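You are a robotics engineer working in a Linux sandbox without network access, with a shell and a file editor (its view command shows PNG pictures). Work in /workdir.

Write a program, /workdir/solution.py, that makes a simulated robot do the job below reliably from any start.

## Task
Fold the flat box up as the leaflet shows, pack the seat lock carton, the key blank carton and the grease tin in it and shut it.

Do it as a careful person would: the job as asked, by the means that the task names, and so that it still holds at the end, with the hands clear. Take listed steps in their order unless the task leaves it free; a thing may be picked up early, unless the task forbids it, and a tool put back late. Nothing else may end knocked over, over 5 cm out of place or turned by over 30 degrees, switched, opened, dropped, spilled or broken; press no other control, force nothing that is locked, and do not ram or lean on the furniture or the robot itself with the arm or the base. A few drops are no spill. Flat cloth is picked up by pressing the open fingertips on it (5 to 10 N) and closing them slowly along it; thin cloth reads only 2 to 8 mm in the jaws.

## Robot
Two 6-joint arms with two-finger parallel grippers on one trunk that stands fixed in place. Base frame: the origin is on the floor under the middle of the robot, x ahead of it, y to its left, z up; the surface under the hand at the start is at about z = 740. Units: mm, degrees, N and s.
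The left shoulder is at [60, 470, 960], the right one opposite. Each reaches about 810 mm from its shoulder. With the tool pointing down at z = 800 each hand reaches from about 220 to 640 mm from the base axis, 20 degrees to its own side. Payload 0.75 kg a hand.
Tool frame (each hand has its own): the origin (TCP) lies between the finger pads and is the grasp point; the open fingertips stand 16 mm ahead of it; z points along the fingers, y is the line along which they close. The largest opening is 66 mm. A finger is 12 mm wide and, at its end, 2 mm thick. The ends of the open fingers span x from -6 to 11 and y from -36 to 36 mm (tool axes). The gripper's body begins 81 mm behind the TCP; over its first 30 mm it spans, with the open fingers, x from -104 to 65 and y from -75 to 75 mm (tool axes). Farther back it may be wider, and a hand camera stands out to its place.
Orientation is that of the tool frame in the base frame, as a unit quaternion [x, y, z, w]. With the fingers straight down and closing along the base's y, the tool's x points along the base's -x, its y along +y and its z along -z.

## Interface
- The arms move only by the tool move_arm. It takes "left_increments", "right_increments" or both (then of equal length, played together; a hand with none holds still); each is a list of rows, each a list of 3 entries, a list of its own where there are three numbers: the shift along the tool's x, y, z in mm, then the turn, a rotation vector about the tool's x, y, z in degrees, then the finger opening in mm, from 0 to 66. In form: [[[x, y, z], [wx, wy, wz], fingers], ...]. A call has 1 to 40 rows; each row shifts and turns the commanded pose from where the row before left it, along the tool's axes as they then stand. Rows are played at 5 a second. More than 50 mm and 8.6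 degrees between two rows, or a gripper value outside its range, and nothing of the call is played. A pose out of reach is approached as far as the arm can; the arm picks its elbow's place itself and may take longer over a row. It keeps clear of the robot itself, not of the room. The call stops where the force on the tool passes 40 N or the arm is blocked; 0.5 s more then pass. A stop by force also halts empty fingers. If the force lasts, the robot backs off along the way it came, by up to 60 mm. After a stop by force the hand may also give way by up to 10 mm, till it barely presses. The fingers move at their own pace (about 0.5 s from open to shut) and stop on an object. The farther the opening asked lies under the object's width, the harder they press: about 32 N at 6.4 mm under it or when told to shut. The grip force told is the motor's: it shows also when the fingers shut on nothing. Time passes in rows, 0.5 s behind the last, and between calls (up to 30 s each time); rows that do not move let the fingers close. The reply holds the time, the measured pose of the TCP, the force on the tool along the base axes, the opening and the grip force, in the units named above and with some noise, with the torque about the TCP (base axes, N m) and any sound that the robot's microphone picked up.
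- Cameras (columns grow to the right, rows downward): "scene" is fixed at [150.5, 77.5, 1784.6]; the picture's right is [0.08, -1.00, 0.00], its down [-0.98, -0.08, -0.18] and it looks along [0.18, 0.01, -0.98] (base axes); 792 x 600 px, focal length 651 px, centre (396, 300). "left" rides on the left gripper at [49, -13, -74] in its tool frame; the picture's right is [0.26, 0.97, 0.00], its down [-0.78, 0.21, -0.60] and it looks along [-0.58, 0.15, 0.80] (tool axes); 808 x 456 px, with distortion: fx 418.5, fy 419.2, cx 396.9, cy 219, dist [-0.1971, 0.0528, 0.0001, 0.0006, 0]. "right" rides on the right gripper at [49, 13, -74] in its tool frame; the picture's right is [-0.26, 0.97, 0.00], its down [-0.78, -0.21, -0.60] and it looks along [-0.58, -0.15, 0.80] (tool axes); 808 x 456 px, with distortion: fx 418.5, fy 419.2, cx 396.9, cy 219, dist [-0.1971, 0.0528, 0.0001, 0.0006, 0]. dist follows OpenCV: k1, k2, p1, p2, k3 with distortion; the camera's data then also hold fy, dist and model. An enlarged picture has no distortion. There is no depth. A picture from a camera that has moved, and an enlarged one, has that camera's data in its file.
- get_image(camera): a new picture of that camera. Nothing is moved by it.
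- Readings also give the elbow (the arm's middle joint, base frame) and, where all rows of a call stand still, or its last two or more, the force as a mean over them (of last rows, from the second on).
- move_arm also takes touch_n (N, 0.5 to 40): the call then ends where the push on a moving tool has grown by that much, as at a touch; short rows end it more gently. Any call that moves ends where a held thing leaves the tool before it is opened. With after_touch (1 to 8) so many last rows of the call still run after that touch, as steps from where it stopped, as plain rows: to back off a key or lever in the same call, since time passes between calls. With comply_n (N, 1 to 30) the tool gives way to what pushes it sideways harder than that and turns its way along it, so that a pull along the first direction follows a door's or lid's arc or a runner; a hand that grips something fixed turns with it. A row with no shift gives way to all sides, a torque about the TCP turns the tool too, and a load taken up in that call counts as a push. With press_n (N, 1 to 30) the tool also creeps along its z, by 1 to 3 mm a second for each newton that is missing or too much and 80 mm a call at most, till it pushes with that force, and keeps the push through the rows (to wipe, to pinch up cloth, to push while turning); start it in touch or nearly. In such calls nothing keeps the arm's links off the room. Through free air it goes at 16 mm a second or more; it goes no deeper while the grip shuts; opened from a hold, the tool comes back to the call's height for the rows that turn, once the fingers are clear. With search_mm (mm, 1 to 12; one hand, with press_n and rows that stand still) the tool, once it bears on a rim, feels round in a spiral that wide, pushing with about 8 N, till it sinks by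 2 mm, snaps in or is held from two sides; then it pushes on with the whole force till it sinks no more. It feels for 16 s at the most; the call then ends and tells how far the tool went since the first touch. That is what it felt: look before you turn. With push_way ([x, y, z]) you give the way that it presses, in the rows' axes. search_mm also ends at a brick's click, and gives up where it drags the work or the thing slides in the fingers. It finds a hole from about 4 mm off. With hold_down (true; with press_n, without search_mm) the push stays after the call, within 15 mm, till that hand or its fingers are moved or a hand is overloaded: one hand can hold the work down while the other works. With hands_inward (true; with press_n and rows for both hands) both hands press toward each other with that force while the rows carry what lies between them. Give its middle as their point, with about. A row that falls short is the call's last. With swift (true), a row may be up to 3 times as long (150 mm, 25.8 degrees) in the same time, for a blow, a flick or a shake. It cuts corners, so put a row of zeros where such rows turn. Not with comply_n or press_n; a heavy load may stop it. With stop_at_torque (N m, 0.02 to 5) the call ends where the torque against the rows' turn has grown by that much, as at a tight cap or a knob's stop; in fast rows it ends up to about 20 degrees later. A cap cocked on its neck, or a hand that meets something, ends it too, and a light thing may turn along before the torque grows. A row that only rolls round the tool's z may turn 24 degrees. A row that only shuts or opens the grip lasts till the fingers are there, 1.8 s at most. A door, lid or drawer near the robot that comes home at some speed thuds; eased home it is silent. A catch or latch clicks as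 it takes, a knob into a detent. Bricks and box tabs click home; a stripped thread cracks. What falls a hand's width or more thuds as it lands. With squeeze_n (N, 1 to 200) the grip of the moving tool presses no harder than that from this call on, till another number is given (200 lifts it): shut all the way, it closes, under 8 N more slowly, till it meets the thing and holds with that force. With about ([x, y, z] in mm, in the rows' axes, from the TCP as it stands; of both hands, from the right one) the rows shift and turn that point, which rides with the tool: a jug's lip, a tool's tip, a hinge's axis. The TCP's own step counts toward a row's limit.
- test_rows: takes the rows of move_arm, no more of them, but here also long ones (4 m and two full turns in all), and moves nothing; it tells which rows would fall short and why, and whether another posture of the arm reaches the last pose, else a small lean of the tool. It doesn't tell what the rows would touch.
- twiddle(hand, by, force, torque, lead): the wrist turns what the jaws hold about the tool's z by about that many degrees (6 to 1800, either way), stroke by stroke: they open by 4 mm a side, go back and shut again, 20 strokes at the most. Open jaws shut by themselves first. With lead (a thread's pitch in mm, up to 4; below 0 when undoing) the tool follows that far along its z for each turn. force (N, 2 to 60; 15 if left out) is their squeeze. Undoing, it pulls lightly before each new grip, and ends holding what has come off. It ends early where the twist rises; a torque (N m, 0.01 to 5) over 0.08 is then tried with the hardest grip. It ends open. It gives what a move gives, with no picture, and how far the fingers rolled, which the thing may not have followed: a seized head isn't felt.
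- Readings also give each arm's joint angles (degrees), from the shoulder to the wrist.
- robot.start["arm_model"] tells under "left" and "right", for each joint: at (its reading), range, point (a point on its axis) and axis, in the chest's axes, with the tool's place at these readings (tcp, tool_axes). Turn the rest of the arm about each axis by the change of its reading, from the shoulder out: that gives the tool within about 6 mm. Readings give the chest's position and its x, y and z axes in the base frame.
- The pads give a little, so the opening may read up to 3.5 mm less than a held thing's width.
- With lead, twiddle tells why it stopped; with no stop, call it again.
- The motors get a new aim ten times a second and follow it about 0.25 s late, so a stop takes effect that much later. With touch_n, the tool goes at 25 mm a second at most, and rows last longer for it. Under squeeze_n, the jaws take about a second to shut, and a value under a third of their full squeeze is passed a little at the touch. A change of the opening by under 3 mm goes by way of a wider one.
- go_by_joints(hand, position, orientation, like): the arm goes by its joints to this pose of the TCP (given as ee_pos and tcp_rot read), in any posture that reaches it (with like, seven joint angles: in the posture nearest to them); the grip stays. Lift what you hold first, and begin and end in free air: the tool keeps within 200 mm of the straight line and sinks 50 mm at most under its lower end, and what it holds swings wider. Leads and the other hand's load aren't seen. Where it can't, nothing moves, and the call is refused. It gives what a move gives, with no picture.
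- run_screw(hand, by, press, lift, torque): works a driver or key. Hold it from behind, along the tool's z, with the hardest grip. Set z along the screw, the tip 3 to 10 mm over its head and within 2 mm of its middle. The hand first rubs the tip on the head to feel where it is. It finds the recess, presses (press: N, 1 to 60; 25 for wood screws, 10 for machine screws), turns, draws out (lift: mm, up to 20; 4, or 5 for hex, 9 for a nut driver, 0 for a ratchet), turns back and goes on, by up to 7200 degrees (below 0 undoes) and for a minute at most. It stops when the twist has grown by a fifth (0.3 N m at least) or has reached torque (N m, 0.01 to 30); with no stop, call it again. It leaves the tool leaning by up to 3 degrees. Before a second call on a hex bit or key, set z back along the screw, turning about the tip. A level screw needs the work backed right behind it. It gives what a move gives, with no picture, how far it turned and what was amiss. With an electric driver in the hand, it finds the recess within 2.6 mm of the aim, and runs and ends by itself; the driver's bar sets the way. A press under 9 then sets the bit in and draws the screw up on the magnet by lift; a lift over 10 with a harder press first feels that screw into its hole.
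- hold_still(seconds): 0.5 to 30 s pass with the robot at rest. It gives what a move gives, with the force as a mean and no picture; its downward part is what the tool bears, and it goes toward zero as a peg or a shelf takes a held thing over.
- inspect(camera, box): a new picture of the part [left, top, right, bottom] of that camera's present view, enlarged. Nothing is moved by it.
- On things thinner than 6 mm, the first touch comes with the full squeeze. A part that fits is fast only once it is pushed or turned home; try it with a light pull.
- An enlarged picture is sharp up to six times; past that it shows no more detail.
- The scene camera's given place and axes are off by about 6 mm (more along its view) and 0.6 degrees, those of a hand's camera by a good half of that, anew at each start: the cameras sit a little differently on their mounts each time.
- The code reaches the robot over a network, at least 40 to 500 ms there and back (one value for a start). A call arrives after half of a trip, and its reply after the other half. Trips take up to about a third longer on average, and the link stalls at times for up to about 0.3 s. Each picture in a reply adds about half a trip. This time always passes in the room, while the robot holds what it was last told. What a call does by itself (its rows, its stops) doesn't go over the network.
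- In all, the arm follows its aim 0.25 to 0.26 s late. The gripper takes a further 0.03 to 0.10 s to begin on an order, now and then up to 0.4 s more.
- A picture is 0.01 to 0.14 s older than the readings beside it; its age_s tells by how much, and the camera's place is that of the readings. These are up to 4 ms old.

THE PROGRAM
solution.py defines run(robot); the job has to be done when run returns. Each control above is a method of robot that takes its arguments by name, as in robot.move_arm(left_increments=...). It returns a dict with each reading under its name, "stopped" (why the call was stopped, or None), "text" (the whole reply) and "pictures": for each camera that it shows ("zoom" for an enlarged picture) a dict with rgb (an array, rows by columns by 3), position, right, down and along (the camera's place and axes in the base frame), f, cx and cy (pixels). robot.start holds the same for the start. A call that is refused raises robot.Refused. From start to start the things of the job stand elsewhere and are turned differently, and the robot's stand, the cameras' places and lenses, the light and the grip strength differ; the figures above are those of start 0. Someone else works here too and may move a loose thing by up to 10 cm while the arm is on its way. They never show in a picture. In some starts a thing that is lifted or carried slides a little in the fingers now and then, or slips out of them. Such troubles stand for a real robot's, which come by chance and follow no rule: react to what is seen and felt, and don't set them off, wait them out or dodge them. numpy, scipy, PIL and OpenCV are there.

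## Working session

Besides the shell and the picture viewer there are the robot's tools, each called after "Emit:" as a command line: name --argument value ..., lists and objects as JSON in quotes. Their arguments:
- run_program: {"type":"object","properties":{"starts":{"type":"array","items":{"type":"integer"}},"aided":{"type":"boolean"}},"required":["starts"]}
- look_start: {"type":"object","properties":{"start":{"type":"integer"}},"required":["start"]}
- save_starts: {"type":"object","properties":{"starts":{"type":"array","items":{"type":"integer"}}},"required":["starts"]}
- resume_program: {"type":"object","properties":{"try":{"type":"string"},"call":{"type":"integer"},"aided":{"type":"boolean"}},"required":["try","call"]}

Start 0 reads:
clock: 0.0
left_ee_pos: [353.4, 222.7, 1051.9]
left_tcp_rot: [0.001, 1.0, 0.005, -0.006]
left_wrist_force: [-0.3, 0.5, 0.1]
left_torque: [-0.04, -0.01, 0.05]
left_width: 65.9
left_grip_force: 0.1
left_joint angles: [40.1, 5.3, 0.0, 85.0, 0.0, 90.6, 39.9]
left_elbow: [126.9, 414.1, 1253.0]
right_ee_pos: [344.0, -76.9, 1013.3]
right_tcp_rot: [-0.003, 1.0, -0.005, -0.005]
right_wrist_force: [0.0, -0.2, -0.6]
right_torque: [-0.02, -0.03, 0.01]
right_width: 65.9
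right_grip_force: 0.0
right_joint angles: [54.1, 26.8, 0.0, 61.0, 0.1, 93.1, 53.8]
right_elbow: [170.0, -318.1, 1201.1]
chest position: [0.1, 0.0, 960.0]
chest axes: [[1.0, 0.0, 0.0], [0.0, 1.0, 0.0], [0.0, 0.0, 1.0]]
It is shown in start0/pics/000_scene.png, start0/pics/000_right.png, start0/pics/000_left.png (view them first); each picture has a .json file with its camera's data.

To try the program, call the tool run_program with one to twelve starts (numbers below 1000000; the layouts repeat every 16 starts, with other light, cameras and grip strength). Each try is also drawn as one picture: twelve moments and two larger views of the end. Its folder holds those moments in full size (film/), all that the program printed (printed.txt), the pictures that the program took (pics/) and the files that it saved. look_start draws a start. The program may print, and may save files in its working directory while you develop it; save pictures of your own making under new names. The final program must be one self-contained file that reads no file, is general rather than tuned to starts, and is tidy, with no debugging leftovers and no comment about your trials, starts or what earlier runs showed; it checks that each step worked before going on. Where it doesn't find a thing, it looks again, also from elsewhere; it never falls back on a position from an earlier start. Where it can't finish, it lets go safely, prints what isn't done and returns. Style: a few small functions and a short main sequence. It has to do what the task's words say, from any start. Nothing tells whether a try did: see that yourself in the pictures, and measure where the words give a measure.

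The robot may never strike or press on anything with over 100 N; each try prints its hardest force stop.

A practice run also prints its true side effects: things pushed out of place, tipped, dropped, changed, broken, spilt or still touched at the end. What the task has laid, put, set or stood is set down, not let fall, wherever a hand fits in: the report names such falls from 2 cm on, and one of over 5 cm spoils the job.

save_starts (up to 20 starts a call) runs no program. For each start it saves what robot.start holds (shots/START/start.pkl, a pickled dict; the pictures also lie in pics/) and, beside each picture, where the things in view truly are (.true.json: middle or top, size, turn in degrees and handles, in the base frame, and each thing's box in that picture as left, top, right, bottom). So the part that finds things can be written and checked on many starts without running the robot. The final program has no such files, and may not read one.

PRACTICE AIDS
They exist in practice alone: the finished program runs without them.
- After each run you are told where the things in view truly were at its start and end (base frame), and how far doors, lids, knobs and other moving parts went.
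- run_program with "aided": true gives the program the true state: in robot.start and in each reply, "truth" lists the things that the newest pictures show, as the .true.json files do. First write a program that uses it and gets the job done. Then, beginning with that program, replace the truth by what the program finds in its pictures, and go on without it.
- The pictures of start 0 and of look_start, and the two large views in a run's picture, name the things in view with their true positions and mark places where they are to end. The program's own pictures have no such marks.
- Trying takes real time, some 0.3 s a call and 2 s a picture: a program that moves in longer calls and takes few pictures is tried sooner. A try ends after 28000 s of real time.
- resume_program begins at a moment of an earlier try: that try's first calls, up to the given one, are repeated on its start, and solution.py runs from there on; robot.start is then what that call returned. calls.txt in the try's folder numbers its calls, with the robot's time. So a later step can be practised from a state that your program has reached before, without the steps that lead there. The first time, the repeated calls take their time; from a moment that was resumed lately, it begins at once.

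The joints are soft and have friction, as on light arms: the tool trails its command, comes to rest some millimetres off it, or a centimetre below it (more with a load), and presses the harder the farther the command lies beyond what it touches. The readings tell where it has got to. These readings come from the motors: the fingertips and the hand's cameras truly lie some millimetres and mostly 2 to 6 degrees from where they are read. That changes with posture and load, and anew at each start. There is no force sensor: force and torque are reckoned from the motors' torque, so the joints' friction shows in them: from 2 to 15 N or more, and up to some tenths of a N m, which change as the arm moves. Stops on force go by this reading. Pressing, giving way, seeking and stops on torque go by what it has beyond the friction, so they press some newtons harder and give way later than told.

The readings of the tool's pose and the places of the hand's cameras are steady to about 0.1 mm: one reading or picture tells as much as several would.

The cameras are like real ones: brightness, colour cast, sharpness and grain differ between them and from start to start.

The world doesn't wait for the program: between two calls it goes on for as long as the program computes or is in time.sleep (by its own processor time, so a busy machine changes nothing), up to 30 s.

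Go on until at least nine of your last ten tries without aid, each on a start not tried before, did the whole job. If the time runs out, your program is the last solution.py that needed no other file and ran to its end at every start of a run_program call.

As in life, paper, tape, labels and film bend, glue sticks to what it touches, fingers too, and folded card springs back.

```bash
cd /workdir; ls -laR . | head -50; cat start0/pics/*.json; nproc; free -g; python3 -V
```

```text
.:
total 16
drwxr-xr-x  4 agent agent 4096 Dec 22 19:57 .
drwxr-xr-x 22 root  root  4096 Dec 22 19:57 ..
drwxr-xr-x  2 agent agent 4096 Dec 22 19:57 pics
drwxr-xr-x  3 agent agent 4096 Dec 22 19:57 start0

./pics:
total 8
drwxr-xr-x 2 agent agent 4096 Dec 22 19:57 .
drwxr-xr-x 4 agent agent 4096 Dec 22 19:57 ..

./start0:
total 12
drwxr-xr-x 3 agent agent 4096 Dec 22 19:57 .
drwxr-xr-x 4 agent agent 4096 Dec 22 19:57 ..
drwxr-xr-x 2 agent agent 4096 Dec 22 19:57 pics

./start0/pics:
total 1640
drwxr-xr-x 2 agent agent   4096 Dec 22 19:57 .
drwxr-xr-x 3 agent agent   4096 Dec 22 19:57 ..
-rw-r--r-- 1 agent agent    274 Jan  1  1970 000_left.json
-rw-r--r-- 1 agent agent 482644 Jan  1  1970 000_left.png
-rw-r--r-- 1 agent agent    275 Jan  1  1970 000_right.json
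-rw-r--r-- 1 agent agent 448172 Jan  1  1970 000_right.png
-rw-r--r-- 1 agent agent    195 Jan  1  1970 000_scene.json
-rw-r--r-- 1 agent agent 723975 Jan  1  1970 000_scene.png
{"position": [306.0, 208.5, 1126.1], "right": [-0.2548, 0.9669, 0.0122], "down": [0.7835, 0.1989, 0.5887], "along": [0.5668, 0.1595, -0.8082], "f": 418.5, "cx": 396.9, "cy": 219.0, "fy": 419.2, "dist": [-0.1971, 0.0528, 0.0001, 0.0006, 0], "model": "radial", "age_s": 0.052}{"position": [296.5, -63.6, 1087.3], "right": [0.2501, 0.9682, -0.014], "down": [0.7829, -0.1937, 0.5912], "along": [0.5697, -0.1588, -0.8064], "f": 418.5, "cx": 396.9, "cy": 219.0, "fy": 419.2, "dist": [-0.1971, 0.0528, 0.0001, 0.0006, 0], "model": "radial", "age_s": 0.033}{"position": [150.5, 77.5, 1784.6], "right": [0.0781, -0.9969, 0.0], "down": [-0.9813, -0.0769, -0.1762], "along": [0.1757, 0.0138, -0.9843], "f": 650.7, "cx": 396.0, "cy": 300.0, "age_s": 0.116}2
               total        used        free      shared  buff/cache   available
Mem:               3           0           3           0           0           3
Swap:              0           0           0
Python 3.13.15
```

View /workdir/start0/pics/000_scene.png

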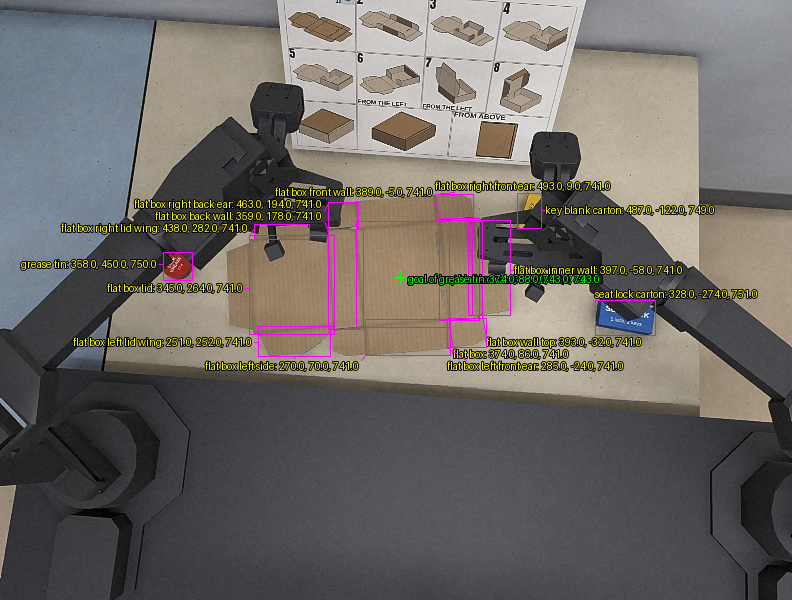

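View /workdir/start0/pics/000_right.png

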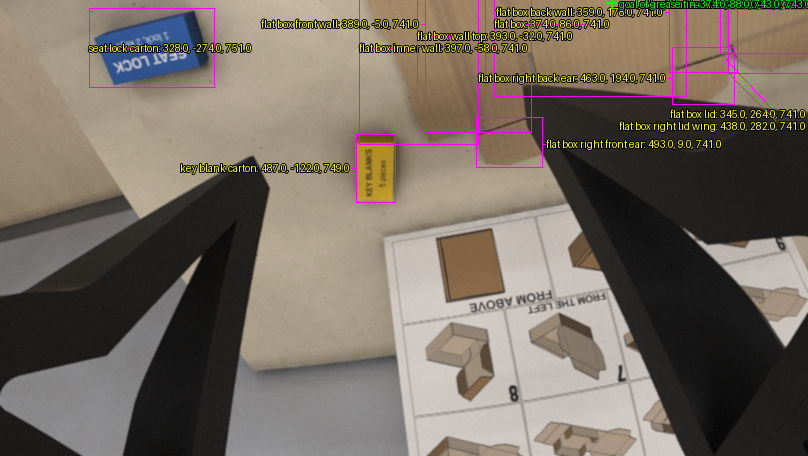

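View /workdir/start0/pics/000_left.png

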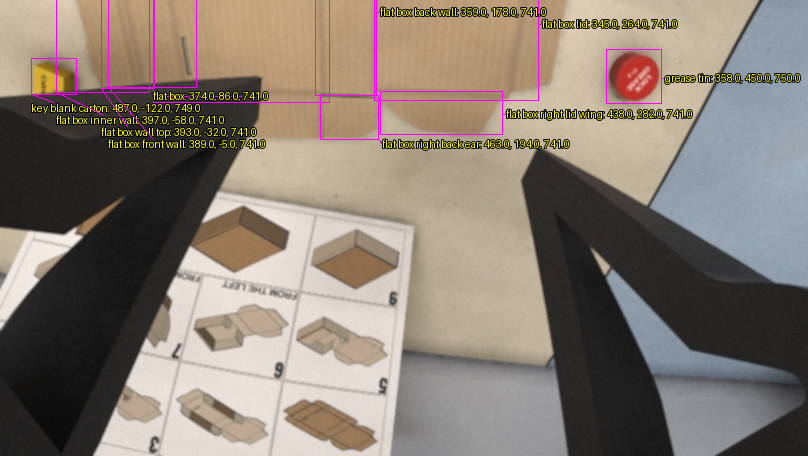

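Emit:
save_starts --starts '[0,1,2,3,4,5,6,7,8,9,10,11,12,13,14,15]'

```text
shots/0: start.pkl, pics/000_scene.true.json, pics/000_right.true.json, pics/000_left.true.json
shots/1: start.pkl, pics/000_scene.true.json, pics/000_right.true.json, pics/000_left.true.json
shots/2: start.pkl, pics/000_scene.true.json, pics/000_right.true.json, pics/000_left.true.json
shots/3: start.pkl, pics/000_scene.true.json, pics/000_right.true.json, pics/000_left.true.json
shots/4: start.pkl, pics/000_scene.true.json, pics/000_right.true.json, pics/000_left.true.json
shots/5: start.pkl, pics/000_scene.true.json, pics/000_right.true.json, pics/000_left.true.json
shots/6: start.pkl, pics/000_scene.true.json, pics/000_right.true.json, pics/000_left.true.json
shots/7: start.pkl, pics/000_scene.true.json, pics/000_right.true.json, pics/000_left.true.json
shots/8: start.pkl, pics/000_scene.true.json, pics/000_right.true.json, pics/000_left.true.json
shots/9: start.pkl, pics/000_scene.true.json, pics/000_right.true.json, pics/000_left.true.json
shots/10: start.pkl, pics/000_scene.true.json, pics/000_right.true.json, pics/000_left.true.json
shots/11: start.pkl, pics/000_scene.true.json, pics/000_right.true.json, pics/000_left.true.json
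shots/12: start.pkl, pics/000_scene.true.json, pics/000_right.true.json, pics/000_left.true.json
shots/13: start.pkl, pics/000_scene.true.json, pics/000_right.true.json, pics/000_left.true.json
shots/14: start.pkl, pics/000_scene.true.json, pics/000_right.true.json, pics/000_left.true.json
shots/15: start.pkl, pics/000_scene.true.json, pics/000_right.true.json, pics/000_left.true.json
```

```bash
cd /workdir; ls -R shots/0; cat shots/0/pics/000_scene.true.json; echo; python3 -c "
import pickle
d=pickle.load(open('shots/0/start.pkl','rb'))
for k,v in d.items():
    if k=='pictures':
        for c,p in v.items(): print(c,{a:(b.shape if hasattr(b,'shape') and b.ndim>1 else b) for a,b in p.items()})
    else: print(k,repr(v))
"; pip list 2>/dev/null
```

```text
shots/0:
pics
start.pkl

shots/0/pics:
000_left.json
000_left.png
000_left.true.json
000_right.json
000_right.png
000_right.true.json
000_scene.json
000_scene.png
000_scene.true.json
{"time_s": 0.0, "things": [{"name": "flat box", "centre": [374.0, 86.0, 741.0], "size": [163.0, 138.0, 3.0], "yaw": 9.0, "tilt": 0, "foot_top_z": [740.0, 743.0], "box": [356, 221, 449, 327]}, {"name": "seat lock carton", "centre": [328.0, -274.0, 751.0], "size": [85.0, 42.0, 22.0], "yaw": -96.0, "tilt": 0, "foot_top_z": [740.0, 762.0], "box": [595, 300, 655, 335]}, {"name": "flat box inside", "top": [374.0, 88.0, 743.0], "size": [136.0, 101.0], "yaw": 9.0}, {"name": "key blank carton", "centre": [487.0, -122.0, 749.0], "size": [62.0, 34.0, 18.0], "yaw": 166.0, "tilt": 0, "foot_top_z": [740.0, 758.0], "box": [517, 193, 541, 228]}, {"name": "grease tin", "centre": [358.0, 450.0, 750.0], "size": [44.0, 44.0, 20.0], "yaw": -23.0, "tilt": 0, "foot_top_z": [740.0, 760.0], "box": [163, 252, 192, 280]}, {"name": "flat box inner wall", "centre":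 [397.0, -58.0, 741.0], "handles": [[400.0, -73.0, 741.0]], "moves": "turns", "axis": [-0.99, -0.16, 0.0], "pivot": [394.0, -35.0, 741.0], "now": 0.0, "shut_open": [90.0, 0.0], "box": [472, 220, 510, 315]}, {"name": "flat box wall top", "centre": [393.0, -32.0, 741.0], "moves": "turns", "axis": [-0.99, -0.16, 0.0], "pivot": [392.0, -28.0, 741.0], "now": -0.0, "shut_open": [90.0, 0.0], "box": [468, 221, 482, 315]}, {"name": "flat box left front ear", "centre": [285.0, -24.0, 741.0], "handles": [[298.0, -45.0, 741.0]], "moves": "turns", "axis": [-0.99, -0.16, 0.0], "pivot": [280.0, 5.0, 741.0], "now": -0.0, "shut_open": [90.0, 0.0], "box": [447, 318, 486, 347]}, {"name": "flat box front wall", "centre": [389.0, -5.0, 741.0], "moves": "turns", "axis": [-0.99, -0.16, 0.0], "pivot": [385.0, 18.0, 741.0], "now": -0.0, "shut_open": [90.0, 0.0], "box": [439, 218, 479, 320]}, {"name": "flat box lid", "centre": [345.0, 264.0, 741.0], "moves": "turns", "axis": [0.99, 0.16, 0.0], "pivot": [355.0, 201.0, 741.0], "now": 0.0, "shut_open": [90.0, 0.0], "box": [249, 235, 334, 334]}, {"name": "flat box back wall", "centre": [359.0, 178.0, 741.0], "moves": "turns", "axis": [0.99, 0.16, 0.0], "pivot": [363.0, 155.0, 741.0], "now": -0.0, "shut_open": [90.0, 0.0], "box": [328, 229, 363, 329]}, {"name": "flat box left side", "centre": [270.0, 70.0, 741.0], "moves": "turns", "axis": [-0.16, 0.99, 0.0], "pivot": [293.0, 73.0, 741.0], "now": -0.0, "shut_open": [90.0, 0.0], "box": [365, 319, 450, 355]}, {"name": "flat box right front ear", "centre": [493.0, 9.0, 741.0], "handles": [[492.0, -14.0, 741.0]], "moves": "turns", "axis": [-0.99, -0.16, 0.0], "pivot": [489.0, 38.0, 741.0], "now": -0.0, "shut_open": [90.0, 0.0], "box": [435, 194, 473, 220]}, {"name": "flat box right lid wing", "centre": [438.0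, 282.0, 741.0], "handles": [[449.0, 295.0, 741.0]], "moves": "turns", "axis": [0.16, -0.99, 0.0], "pivot": [421.0, 277.0, 741.0], "now": 0.0, "shut_open": [90.0, 0.0], "box": [254, 224, 309, 239]}, {"name": "flat box left lid wing", "centre": [251.0, 252.0, 741.0], "handles": [[236.0, 261.0, 741.0]], "moves": "turns", "axis": [-0.16, 0.99, 0.0], "pivot": [269.0, 252.0, 741.0], "now": 0.0, "shut_open": [90.0, 0.0], "box": [258, 326, 330, 356]}, {"name": "flat box right back ear", "centre": [463.0, 194.0, 741.0], "handles": [[455.0, 213.0, 741.0]], "moves": "turns", "axis": [0.99, 0.16, 0.0], "pivot": [468.0, 168.0, 741.0], "now": 0.0, "shut_open": [90.0, 0.0], "box": [328, 202, 358, 229]}]}
stopped None
text 'clock: 0.0\nleft_ee_pos: [353.4, 222.7, 1051.9]\nleft_tcp_rot: [0.001, 1.0, 0.005, -0.006]\nleft_wrist_force: [-0.3, 0.5, 0.1]\nleft_torque: [-0.04, -0.01, 0.05]\nleft_width: 65.9\nleft_grip_force: 0.1\nleft_joint angles: [40.1, 5.3, 0.0, 85.0, 0.0, 90.6, 39.9]\nleft_elbow: [126.9, 414.1, 1253.0]\nright_ee_pos: [344.0, -76.9, 1013.3]\nright_tcp_rot: [-0.003, 1.0, -0.005, -0.005]\nright_wrist_force: [0.0, -0.2, -0.6]\nright_torque: [-0.02, -0.03, 0.01]\nright_width: 65.9\nright_grip_force: 0.0\nright_joint angles: [54.1, 26.8, 0.0, 61.0, 0.1, 93.1, 53.8]\nright_elbow: [170.0, -318.1, 1201.1]\nchest position: [0.1, 0.0, 960.0]\nchest axes: [[1.0, 0.0, 0.0], [0.0, 1.0, 0.0], [0.0, 0.0, 1.0]]'
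clock 0.0
left_ee_pos [353.4, 222.7, 1051.9]
left_tcp_rot [0.001, 1.0, 0.005, -0.006]
left_wrist_force [-0.3, 0.5, 0.1]
left_torque [-0.04, -0.01, 0.05]
left_width 65.9
left_grip_force 0.1
left_joint angles [40.1, 5.3, 0.0, 85.0, 0.0, 90.6, 39.9]
left_elbow [126.9, 414.1, 1253.0]
right_ee_pos [344.0, -76.9, 1013.3]
right_tcp_rot [-0.003, 1.0, -0.005, -0.005]
right_wrist_force [0.0, -0.2, -0.6]
right_torque [-0.02, -0.03, 0.01]
right_width 65.9
right_grip_force 0.0
right_joint angles [54.1, 26.8, 0.0, 61.0, 0.1, 93.1, 53.8]
right_elbow [170.0, -318.1, 1201.1]
chest position [0.1, 0.0, 960.0]
chest axes [[1.0, 0.0, 0.0], [0.0, 1.0, 0.0], [0.0, 0.0, 1.0]]
scene {'position': array([ 150.5,   77.5, 1784.6]), 'right': array([ 0.0781, -0.9969,  0.    ]), 'down': array([-0.9813, -0.0769, -0.1762]), 'along': array([ 0.1757,  0.0138, -0.9843]), 'f': 650.7, 'cx': 396.0, 'cy': 300.0, 'age_s': 0.116, 'rgb': (600, 792, 3)}
right {'position': array([ 296.5,  -63.6, 1087.3]), 'right': array([ 0.2501,  0.9682, -0.014 ]), 'down': array([ 0.7829, -0.1937,  0.5912]), 'along': array([ 0.5697, -0.1588, -0.8064]), 'f': 418.5, 'cx': 396.9, 'cy': 219.0, 'fy': 419.2, 'dist': array([-1.971e-01,  5.280e-02,  1.000e-04,  6.000e-04,  0.000e+00]), 'model': 'radial', 'age_s': 0.033, 'rgb': (456, 808, 3)}
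left {'position': array([ 306. ,  208.5, 1126.1]), 'right': array([-0.2548,  0.9669,  0.0122]), 'down': array([0.7835, 0.1989, 0.5887]), 'along': array([ 0.5668,  0.1595, -0.8082]), 'f': 418.5, 'cx': 396.9, 'cy': 219.0, 'fy': 419.2, 'dist': array([-1.971e-01,  5.280e-02,  1.000e-04,  6.000e-04,  0.000e+00]), 'model': 'radial', 'age_s': 0.052, 'rgb': (456, 808, 3)}
arm_model {'left': {'at': [40.12, 5.29, 0.0, 85.02, 0.04, 90.65, 39.93], 'range': [[-175.0, 175.0], [-104.0, 70.0], [0.0, 0.0], [2.0, 178.0], [-175.0, 175.0], [-105.0, 126.0], [-175.0, 175.0]], 'point': [[60.0, 470.0, -48.0], [60.0, 470.0, 0.0], [60.0, 470.0, 0.0], [126.5, 414.0, 293.2], [279.5, 285.1, 292.1], [355.9, 220.7, 291.6], [354.5, 221.8, 186.8]], 'axis': [[0.0, 0.0, -1.0], [0.6443, 0.7648, 0.0], [0.0, 0.0, 0.0], [0.6443, 0.7648, 0.0], [-0.7647, 0.6443, 0.0055], [0.6443, 0.7648, -0.0007], [0.0133, -0.0103, 0.9999]], 'slides': [False, False, False, False, False, False, False], 'tcp': [353.4, 222.7, 91.9], 'tool_axes': [[-0.9999, 0.0024, 0.0125], [0.0025, 0.9999, 0.0103], [-0.0125, 0.0103, -0.9999]]}, 'right': {'at': [54.11, 26.76, 0.0, 61.0, 0.11, 93.1, 53.78], 'range': [[-175.0, 175.0], [-104.0, 70.0], [0.0, 0.0], [2.0, 178.0], [-175.0, 175.0], [-105.0, 126.0], [-175.0, 175.0]], 'point': [[60.0, -470.0, -48.1], [60.0, -470.0, 0.0], [60.0, -470.0, 0.0], [170.4, -317.5, 241.1], [287.5, -155.6, 248.9], [346.1, -74.7, 252.8], [345.0, -75.8, 148.1]], 'axis': [[0.0, 0.0, 1.0], [-0.8101, 0.5863, 0.0], [0.0, 0.0, 0.0], [-0.8101, 0.5863, 0.0], [0.5858, 0.8095, 0.0391], [-0.8102, 0.5862, 0.002], [-0.0104, -0.011, -0.9999]], 'slides': [False, False, False, False, False, False, False], 'tcp': [344.1, -76.9, 53.1], 'tool_axes': [[-0.9999, -0.005, 0.0097], [-0.0051, 0.9999, -0.011], [-0.0096, -0.011, -0.9999]]}}
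```

```bash
cd /workdir; python3 -c "
from PIL import Image
for g in range(2):
    W=Image.new('RGB',(792*3,450*3))
    for i in range(8):
        im=Image.open(f'shots/{g*8+i}/pics/000_scene.png').crop((0,0,792,450))
        W.paste(im,((i%3)*792,(i//3)*450))
    W.save(f'pics/all{g}.png')
"
```

```text
(no output)
```

View /workdir/pics/all0.png

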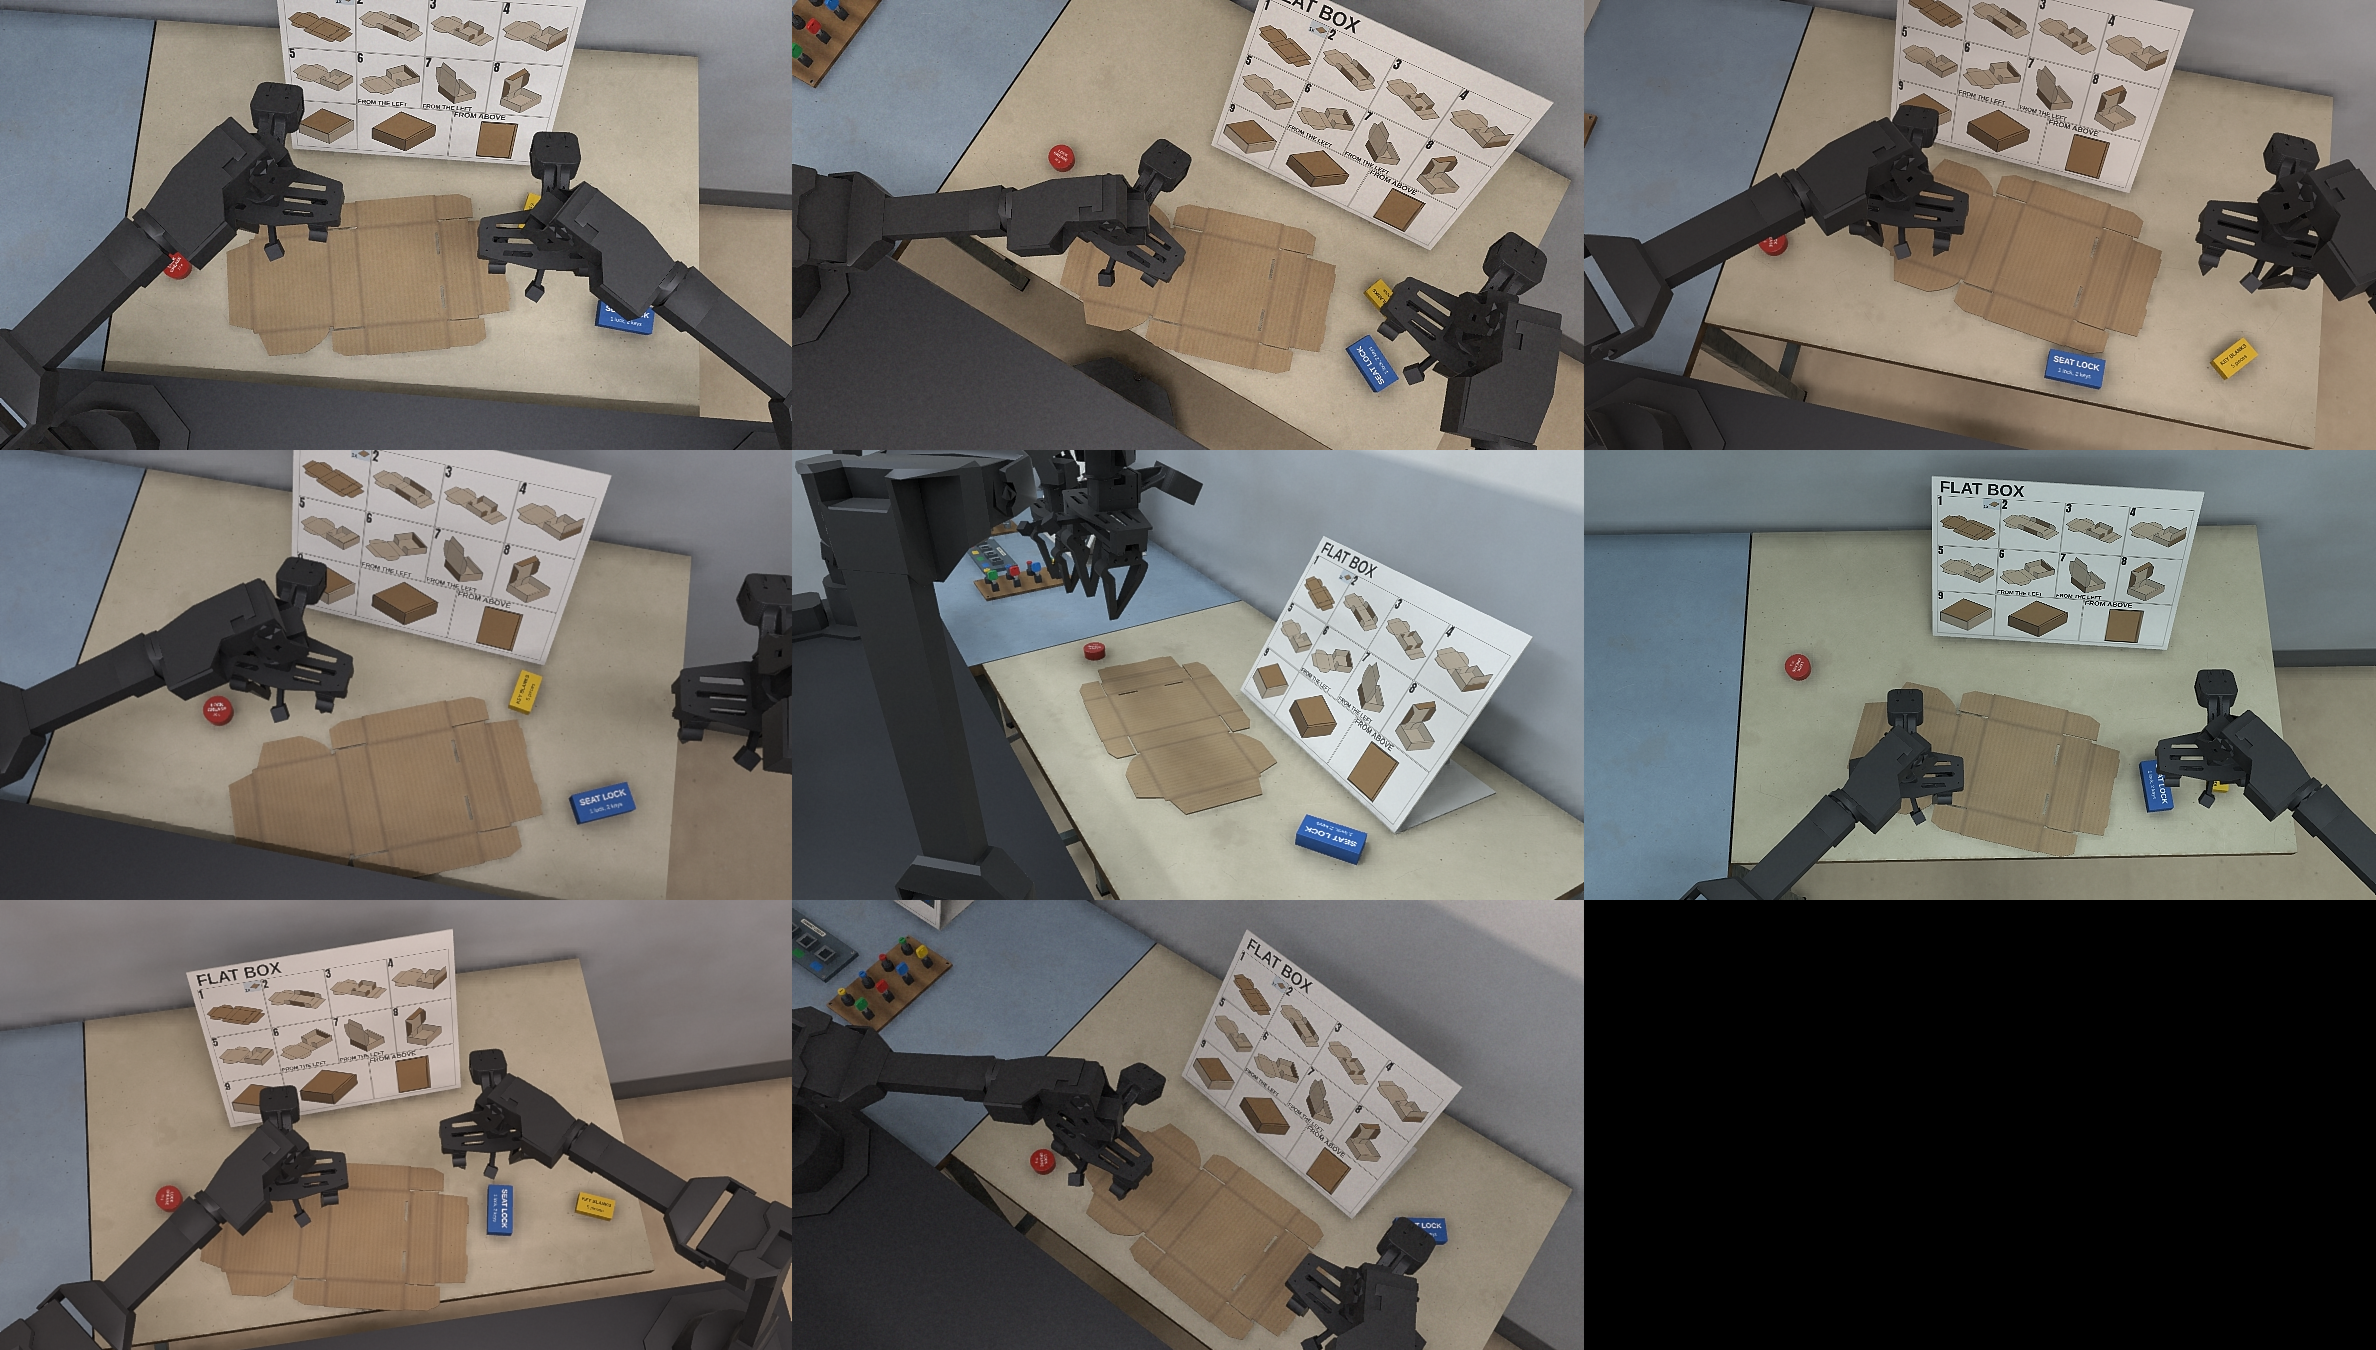

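View /workdir/pics/all1.png

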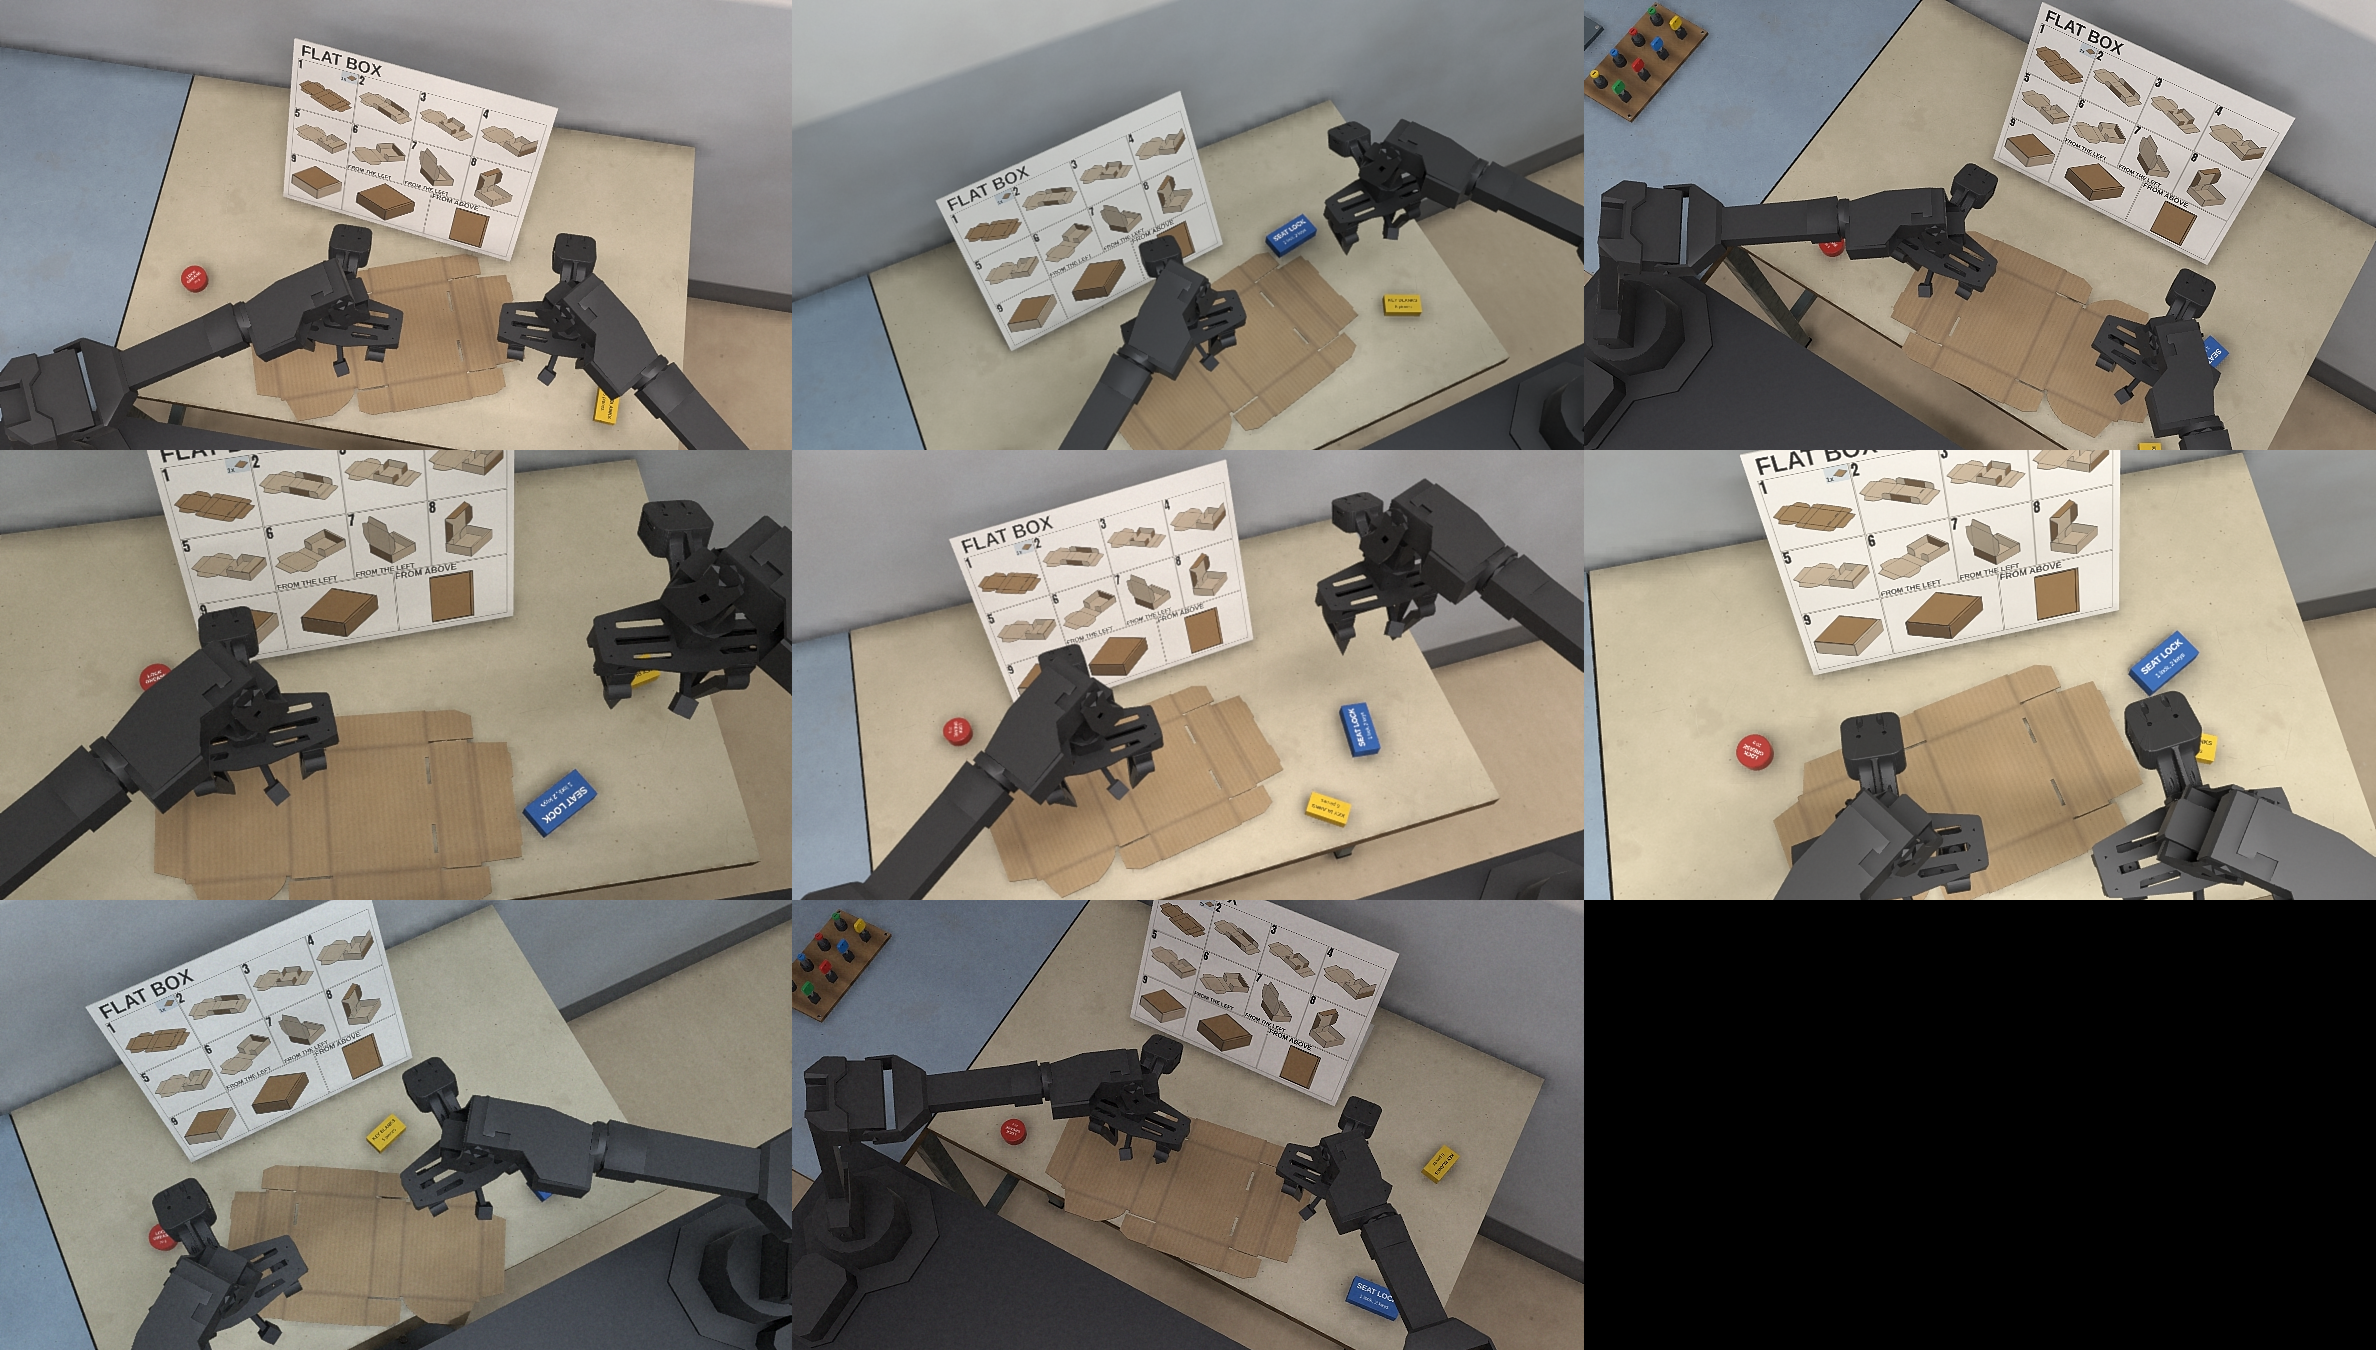

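```bash
cd /workdir; python3 -c "
import json,pickle,numpy as np
for s in range(16):
    T={}
    for c in ('scene','left','right'):
        for t in json.load(open(f'shots/{s}/pics/000_{c}.true.json'))['things']: T[t['name']]=t
    d=pickle.load(open(f'shots/{s}/start.pkl','rb'))
    print(s,[(n[:5],T[n]['centre'],T[n]['yaw'],T[n]['size']) for n in ('flat box','seat lock carton','key blank carton','grease tin') if n in T])
    print('    inside',T.get('flat box inside'), 'cam',d['pictures']['scene']['position'],d['pictures']['scene']['f'],d['pictures']['scene']['rgb'].shape, d['left_ee_pos'],d['right_ee_pos'], d['arm_model']['left']['point'][1], d['chest position'])
"
cat > solution.py <<'E'
import pickle
def run(robot):
    print([a for a in dir(robot) if not a.startswith('__')])
    print(robot.start.get('truth'))
    r=robot.inspect(camera='scene',box=[280,30,560,260])
    print(r['text'])
    for box in ([285,60,425,160],[400,80,540,190],[280,110,420,215],[380,140,520,250]):
        robot.inspect(camera='scene',box=box)
E
```

```text
0 [('flat ', [374.0, 86.0, 741.0], 9.0, [163.0, 138.0, 3.0]), ('seat ', [328.0, -274.0, 751.0], -96.0, [85.0, 42.0, 22.0]), ('key b', [487.0, -122.0, 749.0], 166.0, [62.0, 34.0, 18.0]), ('greas', [358.0, 450.0, 750.0], -23.0, [44.0, 44.0, 20.0])]
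    inside {'name': 'flat box inside', 'top': [374.0, 88.0, 743.0], 'size': [136.0, 101.0], 'yaw': 9.0} cam [ 150.5   77.5 1784.6] 650.7 (600, 792, 3) [353.4, 222.7, 1051.9] [344.0, -76.9, 1013.3] [60.0, 470.0, 0.0] [0.1, 0.0, 960.0]
1 [('flat ', [426.0, -125.0, 741.0], 18.0, [163.0, 138.0, 3.0]), ('seat ', [430.0, -390.0, 751.0], 62.0, [85.0, 42.0, 22.0]), ('key b', [536.0, -360.0, 749.0], 70.0, [62.0, 34.0, 18.0]), ('greas', [473.0, 241.0, 750.0], -93.0, [44.0, 44.0, 20.0])]
    inside {'name': 'flat box inside', 'top': [425.0, -124.0, 743.0], 'size': [136.0, 101.0], 'yaw': 18.0} cam [ 223.1 -160.8 1739.8] 600.5 (600, 792, 3) [351.9, 6.3, 982.8] [409.1, -357.8, 1058.5] [60.0, 470.0, 0.0] [0.0, 0.0, 960.1]
2 [('flat ', [489.0, -12.0, 741.0], -8.0, [163.0, 138.0, 3.0]), ('seat ', [318.0, -81.0, 751.0], -90.0, [85.0, 42.0, 22.0]), ('key b', [385.0, -316.0, 749.0], -42.0, [62.0, 34.0, 18.0]), ('greas', [425.0, 429.0, 750.0], -164.0, [44.0, 44.0, 20.0])]
    inside {'name': 'flat box inside', 'top': [489.0, -10.0, 743.0], 'size': [136.0, 101.0], 'yaw': -8.0} cam [  68.8   12.7 1756.3] 675.0 (600, 792, 3) [381.6, 167.2, 976.9] [414.6, -225.3, 1004.5] [60.0, 470.0, 0.0] [-0.0, -0.0, 960.0]
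3 [('flat ', [321.0, -175.0, 741.0], 22.0, [163.0, 138.0, 3.0]), ('seat ', [345.0, -441.0, 751.0], -65.0, [85.0, 42.0, 22.0]), ('key b', [498.0, -306.0, 749.0], -10.0, [62.0, 34.0, 18.0]), ('greas', [380.0, 153.0, 750.0], -76.0, [44.0, 44.0, 20.0])]
    inside {'name': 'flat box inside', 'top': [321.0, -173.0, 743.0], 'size': [136.0, 101.0], 'yaw': 22.0} cam [  87.1 -186.9 1715. ] 661.5 (600, 792, 3) [351.6, -6.3, 967.7] [358.2, -468.6, 1061.3] [60.0, 470.0, 0.0] [-0.0, -0.0, 959.9]
4 [('flat ', [469.0, 28.0, 741.0], 172.0, [163.0, 138.0, 3.0]), ('seat ', [511.0, -390.0, 751.0], 124.0, [85.0, 42.0, 22.0]), ('key b', [296.0, -505.0, 749.0], -92.0, [62.0, 34.0, 18.0]), ('greas', [436.0, 266.0, 750.0], 140.0, [44.0, 44.0, 20.0])]
    inside {'name': 'flat box inside', 'top': [469.0, 27.0, 743.0], 'size': [136.0, 101.0], 'yaw': 172.0} cam [  61.8 -833.6 1355.2] 628.4 (600, 792, 3) [340.0, 92.5, 986.6] [307.1, -175.0, 1060.4] [60.0, 470.0, 0.0] [-0.1, 0.1, 960.1]
5 [('flat ', [475.0, 20.0, 741.0], -14.0, [163.0, 138.0, 3.0]), ('seat ', [442.0, -217.0, 751.0], -175.0, [85.0, 42.0, 22.0]), ('key b', [463.0, -324.0, 749.0], -7.0, [62.0, 34.0, 18.0]), ('greas', [669.0, 398.0, 750.0], 157.0, [44.0, 44.0, 20.0])]
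    inside {'name': 'flat box inside', 'top': [475.0, 22.0, 743.0], 'size': [136.0, 101.0], 'yaw': -14.0} cam [ 114.1   91.9 2117.2] 824.2 (600, 792, 3) [378.2, 175.1, 970.5] [397.3, -224.4, 988.2] [60.0, 470.0, 0.0] [-0.1, -0.1, 960.1]
6 [('flat ', [356.0, 26.0, 741.0], -11.0, [163.0, 138.0, 3.0]), ('seat ', [364.0, -203.0, 751.0], 169.0, [85.0, 42.0, 22.0]), ('key b', [348.0, -367.0, 749.0], -113.0, [62.0, 34.0, 18.0]), ('greas', [467.0, 358.0, 750.0], 173.0, [44.0, 44.0, 20.0])]
    inside {'name': 'flat box inside', 'top': [357.0, 27.0, 743.0], 'size': [136.0, 101.0], 'yaw': -11.0} cam [ -26.    29.9 2107. ] 824.2 (600, 792, 3) [332.3, 119.4, 1047.6] [383.0, -163.8, 973.1] [60.0, 470.0, 0.0] [-0.0, 0.1, 960.0]
7 [('flat ', [390.0, -153.0, 741.0], -3.0, [163.0, 138.0, 3.0]), ('seat ', [603.0, -414.0, 751.0], -55.0, [85.0, 42.0, 22.0]), ('key b', [385.0, -519.0, 749.0], 137.0, [62.0, 34.0, 18.0]), ('greas', [312.0, 196.0, 750.0], -135.0, [44.0, 44.0, 20.0])]
    inside {'name': 'flat box inside', 'top': [390.0, -152.0, 743.0], 'size': [136.0, 101.0], 'yaw': -3.0} cam [  68.1 -299.5 1801. ] 638.5 (600, 792, 3) [287.6, -5.5, 1002.1] [288.3, -362.5, 1042.0] [60.0, 470.0, 0.0] [-0.1, 0.3, 960.1]
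8 [('flat ', [412.0, -2.0, 741.0], 19.0, [163.0, 138.0, 3.0]), ('seat ', [446.0, -297.0, 751.0], -120.0, [85.0, 42.0, 22.0]), ('key b', [338.0, -325.0, 749.0], 176.0, [62.0, 34.0, 18.0]), ('greas', [439.0, 394.0, 750.0], -37.0, [44.0, 44.0, 20.0])]
    inside {'name': 'flat box inside', 'top': [411.0, 0.0, 743.0], 'size': [136.0, 101.0], 'yaw': 19.0} cam [  -2.4  -33.1 2087.6] 824.2 (600, 792, 3) [276.4, 81.7, 1071.8] [306.7, -175.5, 1077.0] [60.0, 470.0, 0.0] [-0.1, -0.1, 960.0]
9 [('flat ', [440.0, -122.0, 741.0], 13.0, [163.0, 138.0, 3.0]), ('seat ', [590.0, -270.0, 751.0], -80.0, [85.0, 42.0, 22.0]), ('key b', [385.0, -378.0, 749.0], -115.0, [62.0, 34.0, 18.0]), ('greas', [398.0, 342.0, 750.0], -51.0, [44.0, 44.0, 20.0])]
    inside {'name': 'flat box inside', 'top': [439.0, -121.0, 743.0], 'size': [136.0, 101.0], 'yaw': 13.0} cam [ -41.3  231.6 2030.8] 824.2 (600, 792, 3) [347.8, 57.3, 1034.5] [410.7, -261.2, 1022.0] [60.0, 470.0, 0.0] [0.1, 0.0, 960.1]
10 [('flat ', [403.0, 30.0, 741.0], -173.0, [163.0, 138.0, 3.0]), ('seat ', [513.0, -290.0, 751.0], 165.0, [85.0, 42.0, 22.0]), ('key b', [325.0, -299.0, 749.0], -147.0, [62.0, 34.0, 18.0]), ('greas', [362.0, 345.0, 750.0], -97.0, [44.0, 44.0, 20.0])]
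    inside {'name': 'flat box inside', 'top': [403.0, 28.0, 743.0], 'size': [136.0, 101.0], 'yaw': -173.0} cam [  36.4 -164.9 2071.1] 824.2 (600, 792, 3) [339.8, 93.5, 1018.7] [358.2, -214.2, 1024.0] [60.0, 470.0, 0.0] [0.2, 0.0, 960.1]
11 [('flat ', [363.0, -42.0, 741.0], -4.0, [163.0, 138.0, 3.0]), ('seat ', [333.0, -263.0, 751.0], 119.0, [85.0, 42.0, 22.0]), ('key b', [495.0, -399.0, 749.0], 104.0, [62.0, 34.0, 18.0]), ('greas', [576.0, 225.0, 750.0], -76.0, [44.0, 44.0, 20.0])]
    inside {'name': 'flat box inside', 'top': [363.0, -40.0, 743.0], 'size': [136.0, 101.0], 'yaw': -4.0} cam [  67.9   -3.2 1740.8] 824.2 (600, 792, 3) [344.0, 74.6, 987.3] [341.1, -284.3, 1071.2] [60.0, 470.0, 0.0] [0.1, 0.0, 960.1]
12 [('flat ', [467.0, -64.0, 741.0], 9.0, [163.0, 138.0, 3.0]), ('seat ', [446.0, -380.0, 751.0], -7.0, [85.0, 42.0, 22.0]), ('key b', [333.0, -281.0, 749.0], 53.0, [62.0, 34.0, 18.0]), ('greas', [630.0, 241.0, 750.0], 174.0, [44.0, 44.0, 20.0])]
    inside {'name': 'flat box inside', 'top': [467.0, -62.0, 743.0], 'size': [136.0, 101.0], 'yaw': 9.0} cam [  28.1   21.7 1725.3] 686.6 (600, 792, 3) [350.6, 36.1, 1006.9] [437.0, -319.7, 1043.0] [60.0, 470.0, 0.0] [0.1, -0.1, 960.0]
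13 [('flat ', [487.0, -47.0, 741.0], 11.0, [163.0, 138.0, 3.0]), ('seat ', [595.0, -293.0, 751.0], -62.0, [85.0, 42.0, 22.0]), ('key b', [479.0, -297.0, 749.0], -114.0, [62.0, 34.0, 18.0]), ('greas', [583.0, 252.0, 750.0], 55.0, [44.0, 44.0, 20.0])]
    inside {'name': 'flat box inside', 'top': [487.0, -45.0, 743.0], 'size': [136.0, 101.0], 'yaw': 11.0} cam [ 247.5   24.4 1721.2] 785.9 (600, 792, 3) [344.9, 73.0, 1011.0] [313.5, -162.0, 1043.0] [60.0, 470.0, 0.0] [-0.0, -0.1, 960.1]
14 [('flat ', [391.0, 48.0, 741.0], 150.0, [163.0, 138.0, 3.0]), ('seat ', [327.0, -332.0, 751.0], -78.0, [85.0, 42.0, 22.0]), ('key b', [519.0, -115.0, 749.0], -72.0, [62.0, 34.0, 18.0]), ('greas', [518.0, 287.0, 750.0], -100.0, [44.0, 44.0, 20.0])]
    inside {'name': 'flat box inside', 'top': [390.0, 47.0, 743.0], 'size': [136.0, 101.0], 'yaw': 150.0} cam [ 181.    37.4 1759.4] 624.8 (600, 792, 3) [315.1, 160.5, 1048.7] [327.7, -130.2, 1024.2] [60.0, 470.0, 0.0] [0.1, 0.1, 960.0]
15 [('flat ', [404.0, 43.0, 741.0], 9.0, [163.0, 138.0, 3.0]), ('seat ', [365.0, -289.0, 751.0], -85.0, [85.0, 42.0, 22.0]), ('key b', [642.0, -293.0, 749.0], 166.0, [62.0, 34.0, 18.0]), ('greas', [339.0, 400.0, 750.0], 98.0, [44.0, 44.0, 20.0])]
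    inside {'name': 'flat box inside', 'top': [404.0, 44.0, 743.0], 'size': [136.0, 101.0], 'yaw': 9.0} cam [ -67.1 -181.2 2100.7] 824.2 (600, 792, 3) [330.3, 123.4, 1001.3] [386.3, -155.5, 978.1] [60.0, 470.0, 0.0] [-0.0, 0.1, 960.0]
```

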